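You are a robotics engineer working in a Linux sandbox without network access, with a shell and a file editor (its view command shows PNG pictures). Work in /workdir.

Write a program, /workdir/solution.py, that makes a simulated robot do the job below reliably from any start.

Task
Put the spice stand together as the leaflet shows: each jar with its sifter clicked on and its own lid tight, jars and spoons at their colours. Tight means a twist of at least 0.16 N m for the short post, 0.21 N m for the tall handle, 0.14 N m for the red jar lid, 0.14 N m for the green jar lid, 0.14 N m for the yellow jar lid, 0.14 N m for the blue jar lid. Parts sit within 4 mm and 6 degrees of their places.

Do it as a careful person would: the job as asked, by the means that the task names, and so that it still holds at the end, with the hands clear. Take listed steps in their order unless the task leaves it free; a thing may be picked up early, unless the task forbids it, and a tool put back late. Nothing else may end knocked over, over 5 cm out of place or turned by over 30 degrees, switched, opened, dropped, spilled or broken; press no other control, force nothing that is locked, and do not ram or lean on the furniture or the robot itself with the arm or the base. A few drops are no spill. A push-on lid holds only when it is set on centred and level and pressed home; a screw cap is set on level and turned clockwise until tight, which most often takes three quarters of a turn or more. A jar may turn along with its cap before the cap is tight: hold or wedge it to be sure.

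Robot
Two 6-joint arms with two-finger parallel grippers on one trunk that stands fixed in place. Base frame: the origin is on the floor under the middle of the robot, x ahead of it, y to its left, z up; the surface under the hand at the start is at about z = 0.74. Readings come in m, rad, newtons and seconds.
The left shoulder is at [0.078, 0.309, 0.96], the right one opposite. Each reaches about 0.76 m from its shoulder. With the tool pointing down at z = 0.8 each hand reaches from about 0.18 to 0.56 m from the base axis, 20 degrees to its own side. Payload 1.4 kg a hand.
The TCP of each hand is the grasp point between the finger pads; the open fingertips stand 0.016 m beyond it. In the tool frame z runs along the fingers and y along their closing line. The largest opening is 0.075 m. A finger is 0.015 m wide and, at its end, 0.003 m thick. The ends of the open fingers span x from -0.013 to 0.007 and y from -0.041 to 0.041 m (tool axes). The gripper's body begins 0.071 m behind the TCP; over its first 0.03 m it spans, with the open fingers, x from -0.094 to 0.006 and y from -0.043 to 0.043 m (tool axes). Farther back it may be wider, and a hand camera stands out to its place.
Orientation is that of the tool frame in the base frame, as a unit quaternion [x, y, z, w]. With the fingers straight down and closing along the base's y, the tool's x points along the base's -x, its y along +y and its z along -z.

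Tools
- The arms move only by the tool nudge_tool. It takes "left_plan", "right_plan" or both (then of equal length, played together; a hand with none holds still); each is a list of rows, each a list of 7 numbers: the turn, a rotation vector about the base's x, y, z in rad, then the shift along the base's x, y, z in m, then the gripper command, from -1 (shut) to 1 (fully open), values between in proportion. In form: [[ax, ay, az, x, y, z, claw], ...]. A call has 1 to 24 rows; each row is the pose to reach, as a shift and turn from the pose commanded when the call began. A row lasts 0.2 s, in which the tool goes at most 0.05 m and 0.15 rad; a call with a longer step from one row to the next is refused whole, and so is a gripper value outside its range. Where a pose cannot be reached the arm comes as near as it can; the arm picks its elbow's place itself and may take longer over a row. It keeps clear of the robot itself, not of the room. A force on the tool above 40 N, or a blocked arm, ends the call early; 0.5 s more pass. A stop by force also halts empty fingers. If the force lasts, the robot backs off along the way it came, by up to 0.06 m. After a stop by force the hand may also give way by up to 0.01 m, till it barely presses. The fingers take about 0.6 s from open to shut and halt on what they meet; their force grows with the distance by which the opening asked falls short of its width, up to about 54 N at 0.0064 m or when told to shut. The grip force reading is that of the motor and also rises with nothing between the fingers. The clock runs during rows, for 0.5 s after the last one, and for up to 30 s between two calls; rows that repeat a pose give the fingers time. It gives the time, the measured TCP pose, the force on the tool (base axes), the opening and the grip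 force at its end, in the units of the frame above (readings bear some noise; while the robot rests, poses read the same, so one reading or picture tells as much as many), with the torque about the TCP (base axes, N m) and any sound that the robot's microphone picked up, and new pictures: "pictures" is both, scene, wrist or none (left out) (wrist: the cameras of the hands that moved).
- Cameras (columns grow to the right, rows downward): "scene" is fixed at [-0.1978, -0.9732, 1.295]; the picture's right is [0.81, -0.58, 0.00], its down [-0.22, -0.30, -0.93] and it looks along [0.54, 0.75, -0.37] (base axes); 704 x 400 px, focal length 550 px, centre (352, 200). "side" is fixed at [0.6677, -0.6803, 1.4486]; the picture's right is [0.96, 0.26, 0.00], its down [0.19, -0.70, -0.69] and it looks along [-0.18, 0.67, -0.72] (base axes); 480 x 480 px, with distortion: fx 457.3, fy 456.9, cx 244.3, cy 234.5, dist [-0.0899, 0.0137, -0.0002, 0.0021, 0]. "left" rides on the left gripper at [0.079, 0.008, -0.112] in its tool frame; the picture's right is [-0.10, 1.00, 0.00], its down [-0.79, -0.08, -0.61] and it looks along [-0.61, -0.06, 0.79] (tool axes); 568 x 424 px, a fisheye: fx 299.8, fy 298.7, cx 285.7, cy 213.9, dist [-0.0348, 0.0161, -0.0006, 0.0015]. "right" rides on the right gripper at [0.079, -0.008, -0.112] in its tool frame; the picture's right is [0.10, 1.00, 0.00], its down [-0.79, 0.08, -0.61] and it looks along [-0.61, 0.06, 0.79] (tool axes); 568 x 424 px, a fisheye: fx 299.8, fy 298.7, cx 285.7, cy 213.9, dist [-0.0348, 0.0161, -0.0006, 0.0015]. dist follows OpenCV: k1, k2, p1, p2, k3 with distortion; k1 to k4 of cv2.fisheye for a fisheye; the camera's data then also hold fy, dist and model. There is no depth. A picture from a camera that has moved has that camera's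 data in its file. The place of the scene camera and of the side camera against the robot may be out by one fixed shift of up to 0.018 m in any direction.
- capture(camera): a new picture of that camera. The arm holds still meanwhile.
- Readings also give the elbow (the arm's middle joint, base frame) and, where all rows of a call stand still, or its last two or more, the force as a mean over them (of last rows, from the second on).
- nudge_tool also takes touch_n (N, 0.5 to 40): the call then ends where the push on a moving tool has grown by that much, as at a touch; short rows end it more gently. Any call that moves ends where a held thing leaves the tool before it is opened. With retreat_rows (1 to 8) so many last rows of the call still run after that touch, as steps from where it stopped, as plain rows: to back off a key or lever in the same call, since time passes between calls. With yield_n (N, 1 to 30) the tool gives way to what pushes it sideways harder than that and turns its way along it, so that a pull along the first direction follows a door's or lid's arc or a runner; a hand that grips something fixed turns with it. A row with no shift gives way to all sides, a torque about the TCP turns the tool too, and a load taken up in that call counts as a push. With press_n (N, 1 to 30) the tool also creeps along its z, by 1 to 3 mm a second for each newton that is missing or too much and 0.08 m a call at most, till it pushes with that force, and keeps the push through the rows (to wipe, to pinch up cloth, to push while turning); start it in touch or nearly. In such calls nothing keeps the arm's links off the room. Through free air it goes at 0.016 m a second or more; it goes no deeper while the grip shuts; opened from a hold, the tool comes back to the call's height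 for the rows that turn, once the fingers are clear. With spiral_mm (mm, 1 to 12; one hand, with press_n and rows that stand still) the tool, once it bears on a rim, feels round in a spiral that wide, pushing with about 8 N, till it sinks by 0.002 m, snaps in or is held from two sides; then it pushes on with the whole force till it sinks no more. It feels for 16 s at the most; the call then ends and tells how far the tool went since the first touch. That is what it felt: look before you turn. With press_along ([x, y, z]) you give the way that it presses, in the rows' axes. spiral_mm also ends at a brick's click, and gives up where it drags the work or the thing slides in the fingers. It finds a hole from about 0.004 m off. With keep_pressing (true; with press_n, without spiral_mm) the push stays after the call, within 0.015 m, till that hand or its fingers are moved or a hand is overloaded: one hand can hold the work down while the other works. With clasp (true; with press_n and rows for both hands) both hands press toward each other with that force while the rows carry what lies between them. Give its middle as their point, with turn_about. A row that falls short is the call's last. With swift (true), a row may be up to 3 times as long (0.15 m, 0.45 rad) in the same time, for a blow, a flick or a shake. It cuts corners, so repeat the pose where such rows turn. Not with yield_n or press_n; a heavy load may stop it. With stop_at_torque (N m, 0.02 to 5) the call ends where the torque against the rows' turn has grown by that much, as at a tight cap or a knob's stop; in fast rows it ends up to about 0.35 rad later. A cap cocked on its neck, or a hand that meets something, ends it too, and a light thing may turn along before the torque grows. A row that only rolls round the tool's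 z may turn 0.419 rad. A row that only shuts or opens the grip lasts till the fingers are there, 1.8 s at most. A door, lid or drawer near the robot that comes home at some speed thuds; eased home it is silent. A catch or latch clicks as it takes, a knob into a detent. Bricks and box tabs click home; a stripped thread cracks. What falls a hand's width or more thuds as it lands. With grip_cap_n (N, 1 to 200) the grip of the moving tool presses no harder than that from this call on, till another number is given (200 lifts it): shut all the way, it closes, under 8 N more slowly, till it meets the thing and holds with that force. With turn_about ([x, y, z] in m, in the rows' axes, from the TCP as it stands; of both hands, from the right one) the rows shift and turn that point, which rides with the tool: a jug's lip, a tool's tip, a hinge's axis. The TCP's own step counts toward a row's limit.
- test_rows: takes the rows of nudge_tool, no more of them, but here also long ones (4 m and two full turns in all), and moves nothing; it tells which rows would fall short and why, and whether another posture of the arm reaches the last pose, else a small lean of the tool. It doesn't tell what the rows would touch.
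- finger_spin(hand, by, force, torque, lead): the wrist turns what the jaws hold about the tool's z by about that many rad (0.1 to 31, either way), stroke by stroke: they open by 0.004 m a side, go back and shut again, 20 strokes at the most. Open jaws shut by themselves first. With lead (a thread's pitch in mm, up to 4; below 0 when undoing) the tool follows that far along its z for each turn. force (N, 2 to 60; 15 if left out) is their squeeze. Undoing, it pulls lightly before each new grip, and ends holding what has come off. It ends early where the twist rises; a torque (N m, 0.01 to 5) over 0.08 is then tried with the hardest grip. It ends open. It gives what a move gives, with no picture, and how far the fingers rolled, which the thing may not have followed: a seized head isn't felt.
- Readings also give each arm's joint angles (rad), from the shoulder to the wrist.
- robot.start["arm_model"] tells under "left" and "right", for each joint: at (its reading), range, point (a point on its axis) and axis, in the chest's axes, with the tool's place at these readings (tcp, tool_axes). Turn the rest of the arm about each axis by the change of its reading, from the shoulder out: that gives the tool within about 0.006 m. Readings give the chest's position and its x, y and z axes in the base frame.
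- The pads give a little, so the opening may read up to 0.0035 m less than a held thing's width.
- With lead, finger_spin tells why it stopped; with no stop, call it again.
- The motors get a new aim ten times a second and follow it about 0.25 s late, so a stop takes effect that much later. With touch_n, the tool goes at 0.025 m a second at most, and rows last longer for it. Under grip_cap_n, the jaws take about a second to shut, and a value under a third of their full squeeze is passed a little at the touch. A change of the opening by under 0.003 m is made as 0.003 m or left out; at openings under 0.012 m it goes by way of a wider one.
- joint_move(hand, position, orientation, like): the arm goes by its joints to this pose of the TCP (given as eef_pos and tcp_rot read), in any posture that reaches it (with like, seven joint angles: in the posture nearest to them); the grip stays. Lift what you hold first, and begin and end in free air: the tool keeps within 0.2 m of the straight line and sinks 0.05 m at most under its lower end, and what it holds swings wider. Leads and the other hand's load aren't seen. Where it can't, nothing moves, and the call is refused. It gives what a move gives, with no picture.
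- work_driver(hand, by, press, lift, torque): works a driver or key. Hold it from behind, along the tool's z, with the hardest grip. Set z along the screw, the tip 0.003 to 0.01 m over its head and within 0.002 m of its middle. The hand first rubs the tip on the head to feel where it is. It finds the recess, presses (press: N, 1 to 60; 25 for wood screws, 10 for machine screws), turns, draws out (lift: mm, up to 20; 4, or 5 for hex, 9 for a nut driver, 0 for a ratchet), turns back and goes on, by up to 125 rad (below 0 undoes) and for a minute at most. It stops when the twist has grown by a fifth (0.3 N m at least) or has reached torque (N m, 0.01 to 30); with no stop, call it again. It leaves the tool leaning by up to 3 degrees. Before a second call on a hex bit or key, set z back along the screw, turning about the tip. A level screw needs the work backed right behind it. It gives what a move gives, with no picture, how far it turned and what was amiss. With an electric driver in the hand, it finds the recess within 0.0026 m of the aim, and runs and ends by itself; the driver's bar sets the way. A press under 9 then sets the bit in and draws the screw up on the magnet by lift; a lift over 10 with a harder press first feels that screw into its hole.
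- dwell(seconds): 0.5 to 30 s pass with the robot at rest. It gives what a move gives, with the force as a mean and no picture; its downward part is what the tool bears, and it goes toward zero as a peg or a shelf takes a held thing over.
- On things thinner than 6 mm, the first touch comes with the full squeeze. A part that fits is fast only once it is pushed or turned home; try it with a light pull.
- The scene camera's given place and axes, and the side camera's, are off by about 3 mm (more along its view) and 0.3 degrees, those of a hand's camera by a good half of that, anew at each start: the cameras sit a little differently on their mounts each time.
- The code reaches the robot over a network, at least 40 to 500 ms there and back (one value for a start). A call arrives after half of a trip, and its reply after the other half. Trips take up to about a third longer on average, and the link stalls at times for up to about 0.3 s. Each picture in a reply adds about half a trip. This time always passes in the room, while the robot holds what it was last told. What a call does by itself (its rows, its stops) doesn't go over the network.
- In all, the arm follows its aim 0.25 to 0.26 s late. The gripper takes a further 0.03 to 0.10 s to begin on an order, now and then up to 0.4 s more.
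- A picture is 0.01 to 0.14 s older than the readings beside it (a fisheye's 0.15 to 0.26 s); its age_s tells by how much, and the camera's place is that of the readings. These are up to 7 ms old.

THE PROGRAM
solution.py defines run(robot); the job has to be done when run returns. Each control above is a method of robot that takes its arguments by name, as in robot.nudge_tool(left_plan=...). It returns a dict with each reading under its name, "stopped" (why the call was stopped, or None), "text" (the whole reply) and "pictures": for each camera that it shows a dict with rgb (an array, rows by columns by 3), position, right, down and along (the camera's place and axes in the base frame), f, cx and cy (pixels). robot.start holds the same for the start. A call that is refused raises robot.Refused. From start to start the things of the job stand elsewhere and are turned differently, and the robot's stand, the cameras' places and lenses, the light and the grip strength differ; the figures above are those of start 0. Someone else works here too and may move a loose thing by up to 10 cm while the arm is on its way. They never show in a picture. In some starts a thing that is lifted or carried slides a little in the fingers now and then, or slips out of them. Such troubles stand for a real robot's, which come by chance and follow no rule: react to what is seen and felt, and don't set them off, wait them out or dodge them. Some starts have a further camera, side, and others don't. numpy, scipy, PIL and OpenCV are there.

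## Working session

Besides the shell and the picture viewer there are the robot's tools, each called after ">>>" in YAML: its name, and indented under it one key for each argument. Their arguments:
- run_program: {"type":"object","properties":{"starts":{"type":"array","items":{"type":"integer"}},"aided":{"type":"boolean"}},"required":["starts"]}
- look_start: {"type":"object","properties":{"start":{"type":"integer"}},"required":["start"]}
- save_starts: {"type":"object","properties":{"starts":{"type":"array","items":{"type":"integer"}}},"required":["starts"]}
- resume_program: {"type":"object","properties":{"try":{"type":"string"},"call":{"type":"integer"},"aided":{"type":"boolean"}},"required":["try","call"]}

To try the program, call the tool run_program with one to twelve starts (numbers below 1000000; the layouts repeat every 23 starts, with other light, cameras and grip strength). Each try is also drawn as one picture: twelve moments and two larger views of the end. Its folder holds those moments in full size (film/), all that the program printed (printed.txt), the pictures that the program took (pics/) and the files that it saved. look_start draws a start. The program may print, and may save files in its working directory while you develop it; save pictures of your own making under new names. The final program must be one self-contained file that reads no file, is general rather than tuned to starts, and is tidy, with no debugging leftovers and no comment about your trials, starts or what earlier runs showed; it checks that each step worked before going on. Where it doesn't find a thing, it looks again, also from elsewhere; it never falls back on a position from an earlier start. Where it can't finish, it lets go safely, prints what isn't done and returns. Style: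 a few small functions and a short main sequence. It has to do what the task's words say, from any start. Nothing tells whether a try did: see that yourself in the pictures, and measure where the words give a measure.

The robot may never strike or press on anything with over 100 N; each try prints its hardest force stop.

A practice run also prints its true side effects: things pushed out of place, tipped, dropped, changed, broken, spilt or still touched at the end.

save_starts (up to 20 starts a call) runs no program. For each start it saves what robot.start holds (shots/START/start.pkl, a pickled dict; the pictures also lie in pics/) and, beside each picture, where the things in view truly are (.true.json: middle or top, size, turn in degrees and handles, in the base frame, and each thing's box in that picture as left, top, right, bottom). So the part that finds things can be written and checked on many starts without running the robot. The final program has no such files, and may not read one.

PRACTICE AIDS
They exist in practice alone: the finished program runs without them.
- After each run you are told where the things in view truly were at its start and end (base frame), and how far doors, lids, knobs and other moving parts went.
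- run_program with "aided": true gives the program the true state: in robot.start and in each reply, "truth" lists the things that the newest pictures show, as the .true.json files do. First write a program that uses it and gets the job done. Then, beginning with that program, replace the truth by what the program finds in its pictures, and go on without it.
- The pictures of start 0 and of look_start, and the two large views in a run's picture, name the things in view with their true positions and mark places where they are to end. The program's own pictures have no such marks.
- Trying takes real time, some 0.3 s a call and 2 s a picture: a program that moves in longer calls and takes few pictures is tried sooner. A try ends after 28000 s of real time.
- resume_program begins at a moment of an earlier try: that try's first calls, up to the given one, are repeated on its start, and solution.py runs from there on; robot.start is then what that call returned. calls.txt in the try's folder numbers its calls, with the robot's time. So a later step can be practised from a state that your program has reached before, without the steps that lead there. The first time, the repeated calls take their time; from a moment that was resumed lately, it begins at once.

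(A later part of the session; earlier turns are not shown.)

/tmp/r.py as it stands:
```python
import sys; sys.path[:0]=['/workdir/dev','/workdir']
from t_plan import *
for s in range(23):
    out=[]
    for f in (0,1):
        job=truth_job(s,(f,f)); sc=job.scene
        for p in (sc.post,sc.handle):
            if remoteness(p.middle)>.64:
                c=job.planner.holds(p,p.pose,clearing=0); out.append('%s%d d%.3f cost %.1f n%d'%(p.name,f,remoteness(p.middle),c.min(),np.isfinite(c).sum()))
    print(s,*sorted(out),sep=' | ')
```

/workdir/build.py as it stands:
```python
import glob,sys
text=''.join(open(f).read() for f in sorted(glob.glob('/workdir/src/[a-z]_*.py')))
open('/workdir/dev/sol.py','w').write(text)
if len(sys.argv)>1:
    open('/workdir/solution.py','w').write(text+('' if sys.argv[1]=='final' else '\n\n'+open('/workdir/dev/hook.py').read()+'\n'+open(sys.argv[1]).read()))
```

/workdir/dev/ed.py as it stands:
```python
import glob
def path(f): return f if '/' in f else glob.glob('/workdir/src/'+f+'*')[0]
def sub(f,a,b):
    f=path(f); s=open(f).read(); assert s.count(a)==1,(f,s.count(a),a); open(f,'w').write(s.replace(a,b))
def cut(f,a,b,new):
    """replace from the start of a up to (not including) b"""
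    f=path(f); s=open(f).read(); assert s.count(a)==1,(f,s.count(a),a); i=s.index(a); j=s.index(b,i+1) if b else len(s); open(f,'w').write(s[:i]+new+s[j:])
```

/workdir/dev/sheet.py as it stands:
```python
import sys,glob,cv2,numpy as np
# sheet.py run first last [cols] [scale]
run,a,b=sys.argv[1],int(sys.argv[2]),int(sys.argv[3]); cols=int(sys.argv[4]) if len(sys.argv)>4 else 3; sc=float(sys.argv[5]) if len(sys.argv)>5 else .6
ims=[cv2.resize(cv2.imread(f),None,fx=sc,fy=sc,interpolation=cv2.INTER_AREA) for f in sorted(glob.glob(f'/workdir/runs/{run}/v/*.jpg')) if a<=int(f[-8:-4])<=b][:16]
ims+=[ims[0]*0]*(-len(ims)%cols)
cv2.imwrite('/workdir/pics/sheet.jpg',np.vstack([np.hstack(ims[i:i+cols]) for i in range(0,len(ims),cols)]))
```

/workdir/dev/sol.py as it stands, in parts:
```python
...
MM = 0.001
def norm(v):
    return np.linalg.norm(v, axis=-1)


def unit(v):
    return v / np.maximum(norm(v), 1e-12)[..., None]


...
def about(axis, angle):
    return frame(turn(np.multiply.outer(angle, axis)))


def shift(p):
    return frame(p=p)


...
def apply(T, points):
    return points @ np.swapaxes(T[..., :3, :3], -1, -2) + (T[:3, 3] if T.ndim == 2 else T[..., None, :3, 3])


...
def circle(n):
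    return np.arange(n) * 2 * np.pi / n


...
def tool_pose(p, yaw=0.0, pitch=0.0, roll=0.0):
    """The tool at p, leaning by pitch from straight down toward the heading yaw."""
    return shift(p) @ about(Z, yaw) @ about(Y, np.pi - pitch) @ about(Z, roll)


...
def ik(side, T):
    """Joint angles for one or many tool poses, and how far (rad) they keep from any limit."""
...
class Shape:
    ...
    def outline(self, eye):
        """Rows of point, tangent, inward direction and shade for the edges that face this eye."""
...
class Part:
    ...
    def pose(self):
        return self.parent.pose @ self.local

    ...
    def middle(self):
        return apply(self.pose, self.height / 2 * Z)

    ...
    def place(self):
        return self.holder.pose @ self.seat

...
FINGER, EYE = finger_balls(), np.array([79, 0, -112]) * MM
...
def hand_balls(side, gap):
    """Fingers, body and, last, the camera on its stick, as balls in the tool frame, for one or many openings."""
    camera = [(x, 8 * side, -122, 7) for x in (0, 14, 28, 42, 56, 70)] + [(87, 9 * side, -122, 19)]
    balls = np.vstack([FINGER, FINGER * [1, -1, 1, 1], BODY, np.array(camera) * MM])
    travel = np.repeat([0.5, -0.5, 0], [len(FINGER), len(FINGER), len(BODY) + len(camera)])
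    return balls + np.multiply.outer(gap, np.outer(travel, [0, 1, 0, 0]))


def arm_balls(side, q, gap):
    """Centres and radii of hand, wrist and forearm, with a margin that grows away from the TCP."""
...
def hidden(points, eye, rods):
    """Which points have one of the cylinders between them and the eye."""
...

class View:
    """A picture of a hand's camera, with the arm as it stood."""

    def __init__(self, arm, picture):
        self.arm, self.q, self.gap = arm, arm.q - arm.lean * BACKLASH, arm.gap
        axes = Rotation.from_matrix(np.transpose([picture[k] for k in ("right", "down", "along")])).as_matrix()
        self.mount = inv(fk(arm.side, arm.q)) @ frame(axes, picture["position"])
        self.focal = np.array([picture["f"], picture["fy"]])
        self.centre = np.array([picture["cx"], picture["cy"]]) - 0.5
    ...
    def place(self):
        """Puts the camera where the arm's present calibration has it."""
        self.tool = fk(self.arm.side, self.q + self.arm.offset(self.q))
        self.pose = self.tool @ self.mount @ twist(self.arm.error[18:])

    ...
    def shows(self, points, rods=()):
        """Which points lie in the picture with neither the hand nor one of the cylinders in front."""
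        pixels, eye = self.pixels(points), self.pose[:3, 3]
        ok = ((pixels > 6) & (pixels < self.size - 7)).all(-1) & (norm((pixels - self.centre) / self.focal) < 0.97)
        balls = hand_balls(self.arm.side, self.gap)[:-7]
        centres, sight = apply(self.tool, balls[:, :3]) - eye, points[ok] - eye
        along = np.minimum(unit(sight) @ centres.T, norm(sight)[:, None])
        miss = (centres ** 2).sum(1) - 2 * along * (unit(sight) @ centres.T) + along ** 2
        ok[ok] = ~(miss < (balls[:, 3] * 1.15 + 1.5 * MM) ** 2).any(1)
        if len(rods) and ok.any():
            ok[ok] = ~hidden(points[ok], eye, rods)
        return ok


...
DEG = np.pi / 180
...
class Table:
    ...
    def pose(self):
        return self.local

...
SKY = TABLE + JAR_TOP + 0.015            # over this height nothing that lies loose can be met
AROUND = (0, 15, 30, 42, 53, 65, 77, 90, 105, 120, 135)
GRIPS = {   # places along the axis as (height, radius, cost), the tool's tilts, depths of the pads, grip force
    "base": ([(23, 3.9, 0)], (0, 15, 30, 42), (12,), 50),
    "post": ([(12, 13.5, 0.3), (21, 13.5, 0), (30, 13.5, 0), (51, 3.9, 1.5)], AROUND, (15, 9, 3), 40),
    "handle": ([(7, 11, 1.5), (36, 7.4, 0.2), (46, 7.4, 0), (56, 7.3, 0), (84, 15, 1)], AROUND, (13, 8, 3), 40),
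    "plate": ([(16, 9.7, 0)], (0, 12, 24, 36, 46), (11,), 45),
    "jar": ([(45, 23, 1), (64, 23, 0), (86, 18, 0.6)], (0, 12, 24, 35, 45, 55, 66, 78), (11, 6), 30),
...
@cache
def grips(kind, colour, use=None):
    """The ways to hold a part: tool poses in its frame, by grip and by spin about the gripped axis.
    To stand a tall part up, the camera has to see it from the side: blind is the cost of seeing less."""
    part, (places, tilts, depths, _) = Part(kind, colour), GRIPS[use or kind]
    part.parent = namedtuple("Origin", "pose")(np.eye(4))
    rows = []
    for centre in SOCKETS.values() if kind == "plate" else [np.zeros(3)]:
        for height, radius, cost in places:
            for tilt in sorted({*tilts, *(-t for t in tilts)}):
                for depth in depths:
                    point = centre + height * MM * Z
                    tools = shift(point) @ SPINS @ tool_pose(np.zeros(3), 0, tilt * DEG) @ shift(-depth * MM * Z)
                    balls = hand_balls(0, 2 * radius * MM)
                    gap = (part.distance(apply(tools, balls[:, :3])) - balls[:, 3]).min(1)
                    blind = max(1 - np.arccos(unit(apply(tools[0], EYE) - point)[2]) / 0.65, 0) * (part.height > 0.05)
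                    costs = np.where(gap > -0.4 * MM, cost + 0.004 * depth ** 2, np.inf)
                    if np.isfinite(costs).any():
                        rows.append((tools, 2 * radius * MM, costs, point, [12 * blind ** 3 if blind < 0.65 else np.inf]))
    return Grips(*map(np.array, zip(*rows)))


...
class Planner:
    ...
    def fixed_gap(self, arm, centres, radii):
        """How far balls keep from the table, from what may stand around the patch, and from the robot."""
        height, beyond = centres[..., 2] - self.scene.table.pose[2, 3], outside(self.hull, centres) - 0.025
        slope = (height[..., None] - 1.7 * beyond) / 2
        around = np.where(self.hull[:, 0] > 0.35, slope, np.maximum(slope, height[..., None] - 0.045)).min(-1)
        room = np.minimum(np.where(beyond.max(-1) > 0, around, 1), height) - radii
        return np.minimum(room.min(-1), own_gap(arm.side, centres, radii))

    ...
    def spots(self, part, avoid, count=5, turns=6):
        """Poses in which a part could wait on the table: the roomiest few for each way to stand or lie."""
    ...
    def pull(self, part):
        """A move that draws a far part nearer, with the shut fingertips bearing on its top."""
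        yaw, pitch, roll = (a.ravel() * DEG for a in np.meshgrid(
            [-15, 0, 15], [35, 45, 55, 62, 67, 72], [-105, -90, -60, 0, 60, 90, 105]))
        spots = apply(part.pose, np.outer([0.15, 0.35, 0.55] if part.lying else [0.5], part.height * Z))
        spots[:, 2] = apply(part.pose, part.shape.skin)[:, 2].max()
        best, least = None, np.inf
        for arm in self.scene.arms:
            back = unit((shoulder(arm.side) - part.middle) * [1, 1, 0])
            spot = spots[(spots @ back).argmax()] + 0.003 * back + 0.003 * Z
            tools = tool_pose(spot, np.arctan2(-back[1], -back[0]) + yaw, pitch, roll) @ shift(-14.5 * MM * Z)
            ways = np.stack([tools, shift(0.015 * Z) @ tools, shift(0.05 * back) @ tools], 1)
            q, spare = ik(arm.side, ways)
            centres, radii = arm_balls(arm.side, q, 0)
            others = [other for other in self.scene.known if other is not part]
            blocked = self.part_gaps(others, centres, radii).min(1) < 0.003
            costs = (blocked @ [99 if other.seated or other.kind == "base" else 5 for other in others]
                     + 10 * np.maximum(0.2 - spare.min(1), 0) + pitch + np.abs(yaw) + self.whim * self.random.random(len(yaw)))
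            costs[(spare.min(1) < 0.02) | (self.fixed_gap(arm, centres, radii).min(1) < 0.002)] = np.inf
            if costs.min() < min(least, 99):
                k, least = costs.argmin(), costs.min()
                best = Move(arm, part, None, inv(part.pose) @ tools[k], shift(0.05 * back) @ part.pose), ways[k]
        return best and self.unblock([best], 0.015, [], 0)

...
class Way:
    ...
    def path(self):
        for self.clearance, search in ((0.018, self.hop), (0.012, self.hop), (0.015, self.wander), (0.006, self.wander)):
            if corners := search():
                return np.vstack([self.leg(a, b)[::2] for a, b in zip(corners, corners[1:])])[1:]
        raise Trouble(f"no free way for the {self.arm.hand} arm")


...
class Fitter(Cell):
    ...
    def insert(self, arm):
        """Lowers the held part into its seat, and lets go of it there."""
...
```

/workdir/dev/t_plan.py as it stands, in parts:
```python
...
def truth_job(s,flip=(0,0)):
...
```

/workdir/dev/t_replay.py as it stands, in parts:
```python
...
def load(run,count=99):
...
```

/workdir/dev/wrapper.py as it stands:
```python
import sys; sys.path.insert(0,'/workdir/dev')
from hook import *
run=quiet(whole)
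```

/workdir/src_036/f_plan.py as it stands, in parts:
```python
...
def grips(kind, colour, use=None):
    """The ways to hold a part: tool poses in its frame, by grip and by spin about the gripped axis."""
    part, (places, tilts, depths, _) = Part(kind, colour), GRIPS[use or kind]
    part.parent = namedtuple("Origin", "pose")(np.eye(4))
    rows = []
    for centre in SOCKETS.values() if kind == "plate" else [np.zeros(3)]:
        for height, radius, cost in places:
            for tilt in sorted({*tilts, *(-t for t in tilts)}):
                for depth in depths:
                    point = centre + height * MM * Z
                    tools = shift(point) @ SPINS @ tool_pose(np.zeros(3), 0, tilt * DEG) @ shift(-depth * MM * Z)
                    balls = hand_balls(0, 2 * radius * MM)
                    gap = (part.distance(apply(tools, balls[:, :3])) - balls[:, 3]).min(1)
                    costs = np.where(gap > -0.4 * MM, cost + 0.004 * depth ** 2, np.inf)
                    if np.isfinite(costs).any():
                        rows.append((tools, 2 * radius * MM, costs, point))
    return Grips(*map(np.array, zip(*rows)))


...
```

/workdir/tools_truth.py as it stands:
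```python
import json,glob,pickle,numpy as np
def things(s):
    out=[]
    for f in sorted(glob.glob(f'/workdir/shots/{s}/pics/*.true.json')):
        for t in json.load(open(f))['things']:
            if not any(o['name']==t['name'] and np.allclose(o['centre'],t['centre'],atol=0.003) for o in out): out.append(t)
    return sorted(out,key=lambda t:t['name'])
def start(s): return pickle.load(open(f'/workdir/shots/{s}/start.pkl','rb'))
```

```bash
cd /workdir && awk -F'[[ ]' '$2>=116 && $2<=700' runs/039_start14/log.txt | grep -E "PULL|push|settle|look post" | awk '/PULL/{n=0} n<8{print} {n++}' | cut -c1-150 | head -48; python3 dev/sheet.py 039_start14 117 200 4 0.45
```

```text
[116 271s] CARRY r post PULL t-35 p55 i52 -> lying [0.72, -0.08]
[119 282s]   look post 0.68 moved [-0.   0.  -0.1] 0.1deg low:
[125 303s]   look post 0.73 moved [ 0.  -0.1 -0. ] 0.0deg low:
[126 306s]   settle 1 [0.9 0.6 1.6] bias [-1.1  1.7 -1.3 -1.3 -3.9  0.4] spare 0.27
[127 306s]   look post 0.62 moved [ 0.  -0.  -0.1] 0.0deg low:
[128 309s]   push [-0. -0. -3.] off [1.8 1.9 1.5] rot [0.5 0.  0.3] F [-3.1, -1.2, 6.5] Mz -0.05 axis -0.05
[129 312s]   push [-1. -0. -3.] off [-10.7  -4.2 -23.4] rot [-0.8  3.6 -0.2] F [5.0, 0.8, -0.7] Mz 0.06 axis 0.06
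[133 318s]   look post 0.08 moved [ 0.   0.  -0.1] 0.0deg low:
[179 431s] CARRY r post PULL t-37 p55 i52 -> lying [0.73, -0.09]
[182 439s]   look post 0.69 moved [-0.1  0.  -0. ] 0.0deg low: handle 0.44
[188 459s]   look post 0.77 moved [-0.  -0.  -0.1] 0.0deg low:
[190 463s]   settle 2 [0.9 0.3 1.8] bias [-0.8 -0.2  5.  -6.5 -2.4 -1.2] spare 0.27
[191 464s]   look post 0.65 moved [-0.1 -0.1 -0.1] 0.0deg low:
[192 466s]   push [-0. -0. -3.] off [-0.4  4.6 -0.5] rot [0.1 0.1 0.8] F [-6.2, -2.2, 5.3] Mz 0.02 axis 0.02
[193 470s]   push [-1. -0. -3.] off [-10.5   0.2 -21.4] rot [-0.6  3.4  0.2] F [6.8, 1.3, -1.8] Mz 0.05 axis 0.05
[197 475s]   look post 0.10 moved [-0.  0.  0.] 0.0deg low:
[243 589s] CARRY r post PULL t-35 p55 i52 -> lying [0.73, -0.09]
[246 598s]   look post 0.72 moved [-0.1  0.  -0. ] 0.1deg low: blue jar 0.49
[252 618s]   look post 0.67 moved [ 0.  0. -0.] 0.1deg low:
[254 622s]   settle 2 [ 1.  -1.2  1.3] bias [-0.7 -0.6 -2.4  0.5 -2.  -0.6] spare 0.27
[255 623s]   look post 0.56 moved [-0.1 -0.  -0.1] 0.1deg low:
[256 625s]   push [-0. -0. -3.] off [-0.7  3.7  1. ] rot [0.2 0.2 0.5] F [-7.0, -2.9, 4.8] Mz -0.05 axis -0.04
[257 628s]   push [-1. -0. -3.] off [ -9.3  -4.2 -21.8] rot [-0.9  3.8 -0.3] F [7.5, 2.5, -1.0] Mz 0.05 axis 0.05
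[261 634s]   look post 0.02 moved [-0.  0.  0.] 0.0deg low: handle 0.48
[344 809s] CARRY r post PULL t-45 p45 i43 -> lying [0.74, -0.18]
[347 819s]   look post 0.71 moved [-0.1  0.1  0. ] 0.1deg low:
[349 822s]   look post 0.72 moved [-0. -0. -0.] 0.0deg low:
[352 826s]   settle 3 [ 0.3 -0.6  2. ] bias [-2.5 -4.1  5.1 -3.2 -1.6 -0.3] spare 0.20
[353 827s]   look post 0.67 moved [ 0.1  0.  -0. ] 0.0deg low:
[354 830s]   push [-0. -0. -3.] off [-7.1 -0.  -8. ] rot [-0.2  2.   0.2] F [-4.6, -0.7, 3.7] Mz 0.01 axis 0.01
[355 833s]   push [-1. -0. -3.] off [-5.4  0.4 -5.2] rot [-0.1  1.4  0.8] F [1.4, 0.3, 4.5] Mz -0.08 axis -0.08
[359 838s]   look post 0.07 moved [ 0. -0. -0.] 0.0deg low: green lid 0.03
[402 934s] CARRY r post PULL t-45 p45 i43 -> lying [0.75, -0.18]
[406 948s]   look post 0.77 moved [-0.2 -0.1 -0. ] 0.2deg low:
[408 951s]   look post 0.71 moved [-0.  -0.  -0.1] 0.0deg low:
[411 955s]   settle 3 [1.3 1.1 1. ] bias [-2.  -1.4  0.3  5.1  1.9  1.9] spare 0.16
[412 956s]   look post 0.65 moved [-0. -0. -0.] 0.0deg low:
[413 958s]   push [-0. -0. -3.] off [ 0.1 -1.2  0.7] rot [-0.3  0.1  0.1] F [-7.1, -0.5, 5.6] Mz 0.05 axis 0.04
[415 962s]   push [-1. -0. -3.] off [ 19.5   1.7 -21.1] rot [-0.3  3.   0.1] F [0.1, 0.5, 0.2] Mz 0.01 axis 0.01
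[421 969s] CARRY r post PULL t-45 p45 i43 -> lying [0.72, -0.19]
[424 974s]   look post 0.17 moved [-0. -0. -0.] 0.0deg low: blue jar 0.47
[428 986s]   look post 0.24 moved [0. 0. 0.] 0.0deg low:
[432 991s]   settle 4 [ 0.7 -0.2  1.2] bias [ 1.1 -0.6 -1.   1.5  3.   0.6] spare 0.28
[433 992s]   look post 0.18 moved [-0. -0.  0.] 0.0deg low:
[434 995s]   push [-0. -0. -3.] off [-12.4   0.7 -18.5] rot [-1.   3.1 -0.1] F [-3.2, -0.5, 3.5] Mz 0.07 axis 0.07
[435 998s]   push [-1. -0. -3.] off [-0.4  0.2 -0.9] rot [-0.5  0.7  0.3] F [4.5, 0.9, 3.7] Mz -0.06 axis -0.06
[439 1004s]   look post 0.07 moved [ 0. -0. -0.] 0.0deg low: green lid 0.00
[501 1138s] CARRY r post PULL t35 p55 i45 -> lying [0.75, -0.21]
```

View /workdir/pics/sheet.jpg

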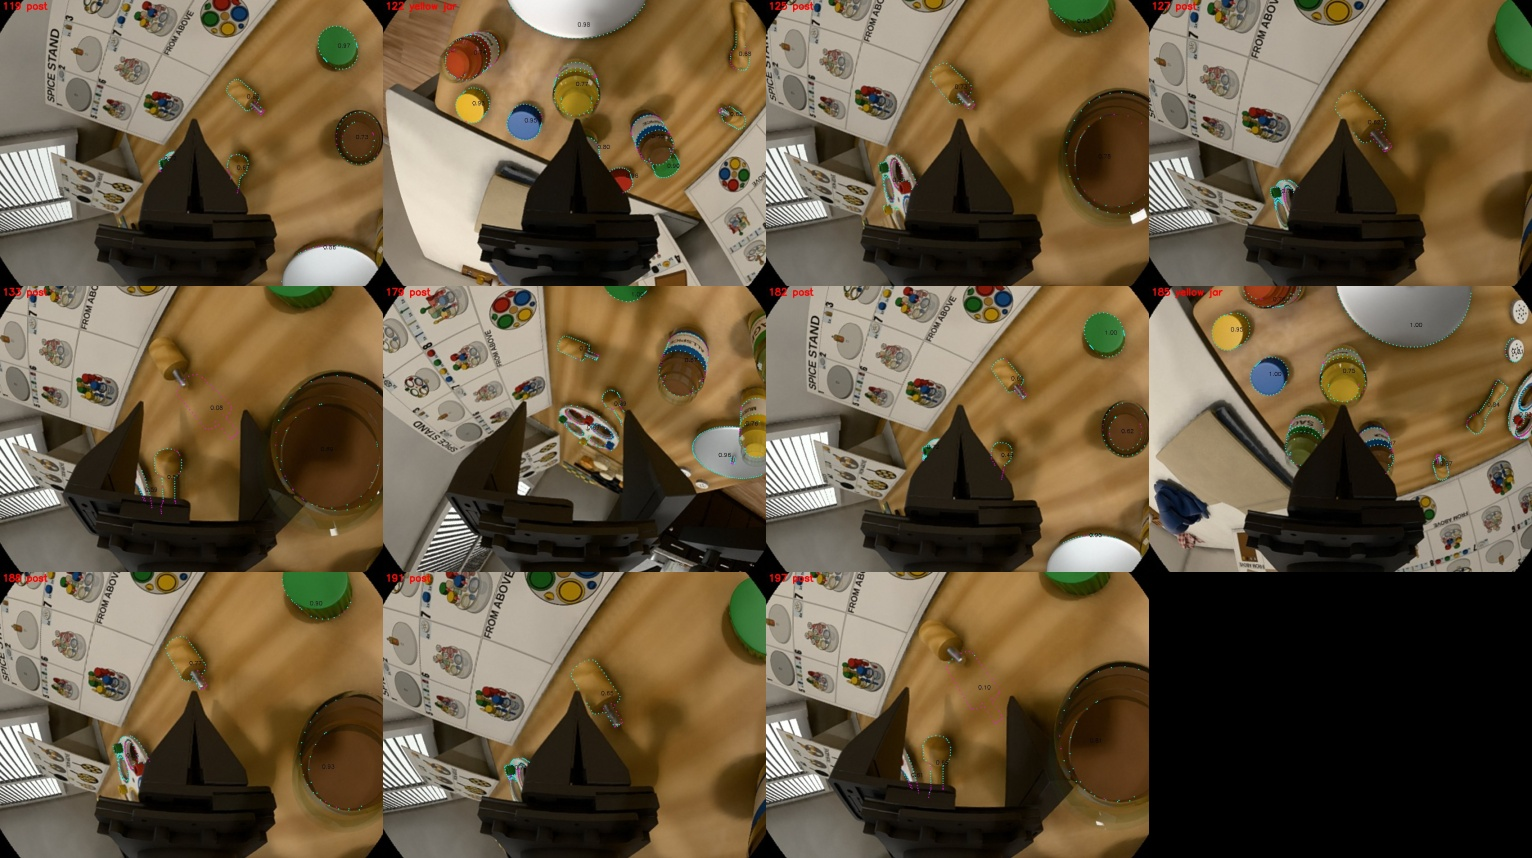

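```bash
cd /workdir && cat > /tmp/r2.py <<'E'
import sys,glob,pickle; sys.path[:0]=['/workdir/dev','/workdir']
from t_plan import *
for f in sorted(glob.glob('/workdir/runs/03[69]_start*/ck_*s.pkl')):
    s=int(f.split('start')[1].split('/')[0]); j=pickle.load(open(f,'rb'))[0]; t=truth_job(s)
    print(s,'flips',[int(a.pose[:3,2]@b.pose[:3,2]<0) for a,b in((j.scene.post,t.scene.post),(j.scene.handle,t.scene.handle))],end='; ')
print()
import sol
for s,f in ((14,1),(20,1),(4,1),(2,1),(15,0),(15,1)):
    job=truth_job(s,(f,f)); sc=job.scene; P=job.planner; p=sc.post if s!=15 else sc.handle; res=[]
    for h,r in ((56,3.9),(51,3.9),(35,13.5),(21,13.5),(6,13.5)) if s!=15 else ((84,15),(46,7.4),(7,11)):
        t,sp=(a.ravel() for a in np.meshgrid(np.arange(-170,171,5)*DEG,circle(72)))
        tools=p.pose@shift(h*MM*Z)@about(Z,sp)@tool_pose(np.zeros(3),0,t)@shift(-14*MM*Z)
        best=-9
        for arm in sc.arms:
            q,spare=ik(arm.side,tools); ok=spare>-.05; q,spare,T=q[ok],spare[ok],tools[ok]
            g=P.fixed_gap(arm,*arm_balls(arm.side,q,2*r*MM+0*spare)); ok=g>0
            if ok.any() and spare[ok].max()>best: k=np.flatnonzero(ok)[spare[ok].argmax()]; best=spare[k]; d='%.2f p%.0f i%.0f'%(best,np.degrees(np.arccos(-T[k,2,2])),np.degrees(np.arcsin(abs(T[k,2,1]))))
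        res.append('h%d: %s'%(h,d if best>-9 else '-'))
    print(s,p.name,p.middle[:2].round(3),'axis %.0f'%np.degrees(np.arctan2(p.pose[1,2],p.pose[0,2])),res)
E
python3 /tmp/r2.py
```

```text
0 flips [1, 0]; 10 flips [1, 0]; 3 flips [1, 1]; 5 flips [1, 1]; 6 flips [1, 0]; 8 flips [1, 1]; 0 flips [1, 0]; 11 flips [1, 0]; 14 flips [1, 1]; 2 flips [1, 1]; 5 flips [1, 1]; 8 flips [1, 1]; 
14 post [ 0.742 -0.083] axis -166 ['h56: 0.24 p57 i20', 'h51: 0.21 p57 i20', 'h35: 0.07 p57 i20', 'h21: -', 'h6: -']
20 post [ 0.75  -0.017] axis -19 ['h56: -', 'h51: -0.04 p69 i60', 'h35: -', 'h21: -0.03 p58 i35', 'h6: 0.13 p58 i35']
4 post [0.737 0.036] axis 71 ['h56: 0.30 p66 i65', 'h51: 0.30 p66 i65', 'h35: -0.01 p50 i50', 'h21: -0.02 p50 i50', 'h6: -0.00 p62 i35']
2 post [ 0.732 -0.032] axis -91 ['h56: 0.35 p70 i65', 'h51: 0.35 p70 i65', 'h35: 0.12 p46 i45', 'h21: 0.04 p46 i45', 'h6: -0.03 p47 i45']
15 handle [ 0.717 -0.012] axis -102 ['h84: 0.29 p61 i40', 'h46: 0.34 p70 i65', 'h7: 0.08 p45 i45']
15 handle [ 0.717 -0.012] axis 78 ['h84: 0.18 p50 i50', 'h46: 0.35 p72 i60', 'h7: 0.23 p59 i30']
```

```bash
cd /workdir && cat > /tmp/e6.py <<'E'
import sys; sys.path.insert(0,'/workdir/dev')
from ed import *
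sub('c_','''class View:''','''def screened(points, eye, tool, gap):
    """Which points have the hand between them and the eye."""
    balls = hand_balls(0, gap)[:-7]
    centres, sight = apply(tool, balls[:, :3]) - eye, points - eye
    along = np.minimum(unit(sight) @ centres.T, norm(sight)[:, None])
    miss = (centres ** 2).sum(1) - 2 * along * (unit(sight) @ centres.T) + along ** 2
    return (miss < (balls[:, 3] * 1.15 + 1.5 * MM) ** 2).any(1)


class View:''')
cut('c_','        balls = hand_balls(self.arm.side, self.gap)[:-7]','        if len(rods) and ok.any():','''        ok[ok] = ~screened(points[ok], eye, self.tool, self.gap)
''')
sub('f_','''@cache
def grips(''','''def blindness(part, tool, width):
    """The cost of seeing little of a tall part's lower half when it is held so."""
    eye = apply(tool, EYE)
    points = part.shape.outline(eye)[:, :3]
    points = points[points[:, 2] < part.height / 2]
    shown = (~hidden(points, eye, part.shape.rods) & ~screened(points, eye, tool, width)).sum()
    return 0 if part.height < 0.05 else 6 * max(1 - shown / 20, 0) ** 2 if shown > 5 else np.inf


@cache
def grips(''')
cut('f_','                    blind = max(','                    costs = np.where(gap','')
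sub('f_','[12 * blind ** 3 if blind < 0.65 else np.inf]','[blindness(part, tools[0], 2 * radius * MM)]')
sub('f_','''    To stand a tall part up, the camera has to see it from the side: blind is the cost of seeing less."""''','"""')
sub('f_','''about the gripped axis.
"""''','''about the gripped axis."""''')
sub('f_','AROUND = (0, 15, 30, 42, 53, 65, 77, 90, 105, 120, 135)','AROUND = (0, 15, 28, 36, 44, 53, 65, 77, 90, 105, 120, 133, 145)')
sub('f_','[(12, 13.5, 0.3), (21, 13.5, 0), (30, 13.5, 0), (51, 3.9, 1.5)]','[(6, 13.5, 1.5), (13, 13.5, 0.3), (21, 13.5, 0), (30, 13.5, 0), (53, 3.9, 1.5)]')
cut('f_','        spots = apply(part.pose, np.outer([0.15','        best, least = None','''        height, radius, _ = np.array(min(GRIPS[part.kind][0], key=lambda place: place[2])) * MM
        top = apply(part.pose, height * Z) + radius * Z if part.lying else apply(part.pose, part.height * Z)
''')
sub('f_','''            spot = spots[(spots @ back).argmax()] + 0.003 * back + 0.003 * Z
''','''            spot = top + 0.003 * Z
''')
E
python3 /tmp/e6.py && python3 build.py && python3 - <<'E'
import sys; sys.path[:0]=['/workdir/dev','/workdir']
from sol import *
for k,c in (('post',None),('handle',None),('jar','red'),('spoon','red'),('spoon','blue')):
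    g=grips(k,c); print(k,len(g.tools))
    for h in np.unique(g.points[:,2]):
        row={}
        for t,p,b in zip(g.tools,g.points,g.blind):
            if p[2]==h: row.setdefault(round(np.degrees(np.arccos(np.clip(-t[0,2,2],-1,1)))*np.sign(t[0,2,0])),[]).append('%.0f'%b[0] if b[0]<99 else 'X')
        print('  h%.0f'%(h*1e3),' '.join('%d:%s'%(a,''.join(v)) for a,v in sorted(row.items()) if abs(a)<100))
E
python3 /tmp/r.py | grep -E "^(2|4|14|20) " | sed 's/post0[^|]*|//'
```

```text
post 343
  h6 -90:000 -77:000 -65:XX0 -53:222 -44:222 -36:222 -28:222 -15:222 0:232 15:121 28:XX1 36:XXX 44:211 53:111 65:100 77:000 90:000
  h13 -90:000 -77:000 -65:XXX -53:122 -44:122 -36:122 -28:122 -15:122 0:233 15:232 28:XX1 36:XXX 44:311 53:333 65:111 77:111 90:111
  h21 -90:000 -77:000 -65:012 -53:011 -44:011 -36:011 -28:011 -15:012 0:123 15:12X 28:XX1 36:XXX 44:211 53:X2X 65:233 77:333 90:333
  h30 -90:000 -77:000 -65:000 -53:000 -44:000 -36:000 -28:000 -15:000 0:011 15:012 28:XX1 36:XXX 44:111 53:112 65:113 77:133 90:333
  h53 -90:000 -77:000 -65:000 -53:000 -44:000 -36:00 -28:00 -15:00 0:000 15:00 28:XX 36:XX 44:XX 53:XX 65:XX 77:X
handle 178
  h7 -90:000 -77:000 -65:000 28:XXX 36:XXX 44:XXX 53:000 65:000 77:000 90:000
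  h36 -90:000 -77:00 28:X 36:X 44:X 53:X 65:3
  h46 -90:0 44:XX 53:XXX 65:XXX 77:XXX 90:XXX
  h56 77:XXX 90:XXX
  h84 -90:000 -77:000 -65:000 -53:000 -44:000 -36:000 -28:000 -15:000 0:000 15:111 28:XXX 36:XXX 44:XXX 53:011 65:000 77:000 90:000
jar 73
  h45 -78:00 -66:00 -55:00 -45:00 -35:00 -24:00 -12:00 0:00 12:00 24:XX 35:XX 45:00 55:00 66:00 78:01
  h64 -78:00 -66:00 -55:00 -45:00 -35:00 -24:00 -12:00 0:00 12:00 24:XX 35:XX 45:00 55:00 66:00 78:00
  h86 -78:00 -66:0 -55:0 -45:0 -35:0 -24:0 -12:0 0:0 12:0 24:X 35:X 45:0
spoon 15
  h58 -90:00 -76:0 48:XX 55:XX 62:XX 69:XX 76:XX 90:XX
spoon 24
  h58 -90:00 -76:00 -69:00 -62:00 -55:00 -48:00 48:XX 55:XX 62:XX 69:XX 76:XX 90:XX
2 | handle0 d0.667 cost 0.8 n37 | handle1 d0.667 cost 0.8 n28 |  post1 d0.723 cost 3.6 n31
4 |  post1 d0.727 cost 4.0 n11
14 |  post1 d0.716 cost 2.7 n4
20 |  post1 d0.746 cost inf n0
```

```bash
cd /workdir && cp dev/wrapper.py solution.py && ls src dev && wc -l src/*
```

```text
dev:
D0.pkl
D1.pkl
__pycache__
core.py
crop.py
dry_all.sh
ed.py
exp.py
hook.py
kin.py
lg.sh
logger.py
measure0.py
measure1.py
measure2.py
measure3.py
p1.pkl
pk.py
pks.py
sheet.py
sol.py
t_all.py
t_berth.py
t_body.py
t_cache.py
t_dry.py
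t_find.py
t_map.py
t_plan.py
t_replay.py
t_servo.py
t_servo2.py
t_servo3.py
t_servo4.py
t_shade.py
t_shape.py
t_shelf.py
t_shelf2.py
t_spoon.py
t_stand.py
t_top.py
t_way.py
t_wood.py
t_wood2.py
vis0.py
wrapper.py

src:
a_geometry.py
b_parts.py
c_vision.py
d_scene.py
e_arm.py
f_plan.py
g_hands.py
h_job.py
   141 src/a_geometry.py
   213 src/b_parts.py
   163 src/c_vision.py
   303 src/d_scene.py
   154 src/e_arm.py
   454 src/f_plan.py
   321 src/g_hands.py
   310 src/h_job.py
  2059 total
```

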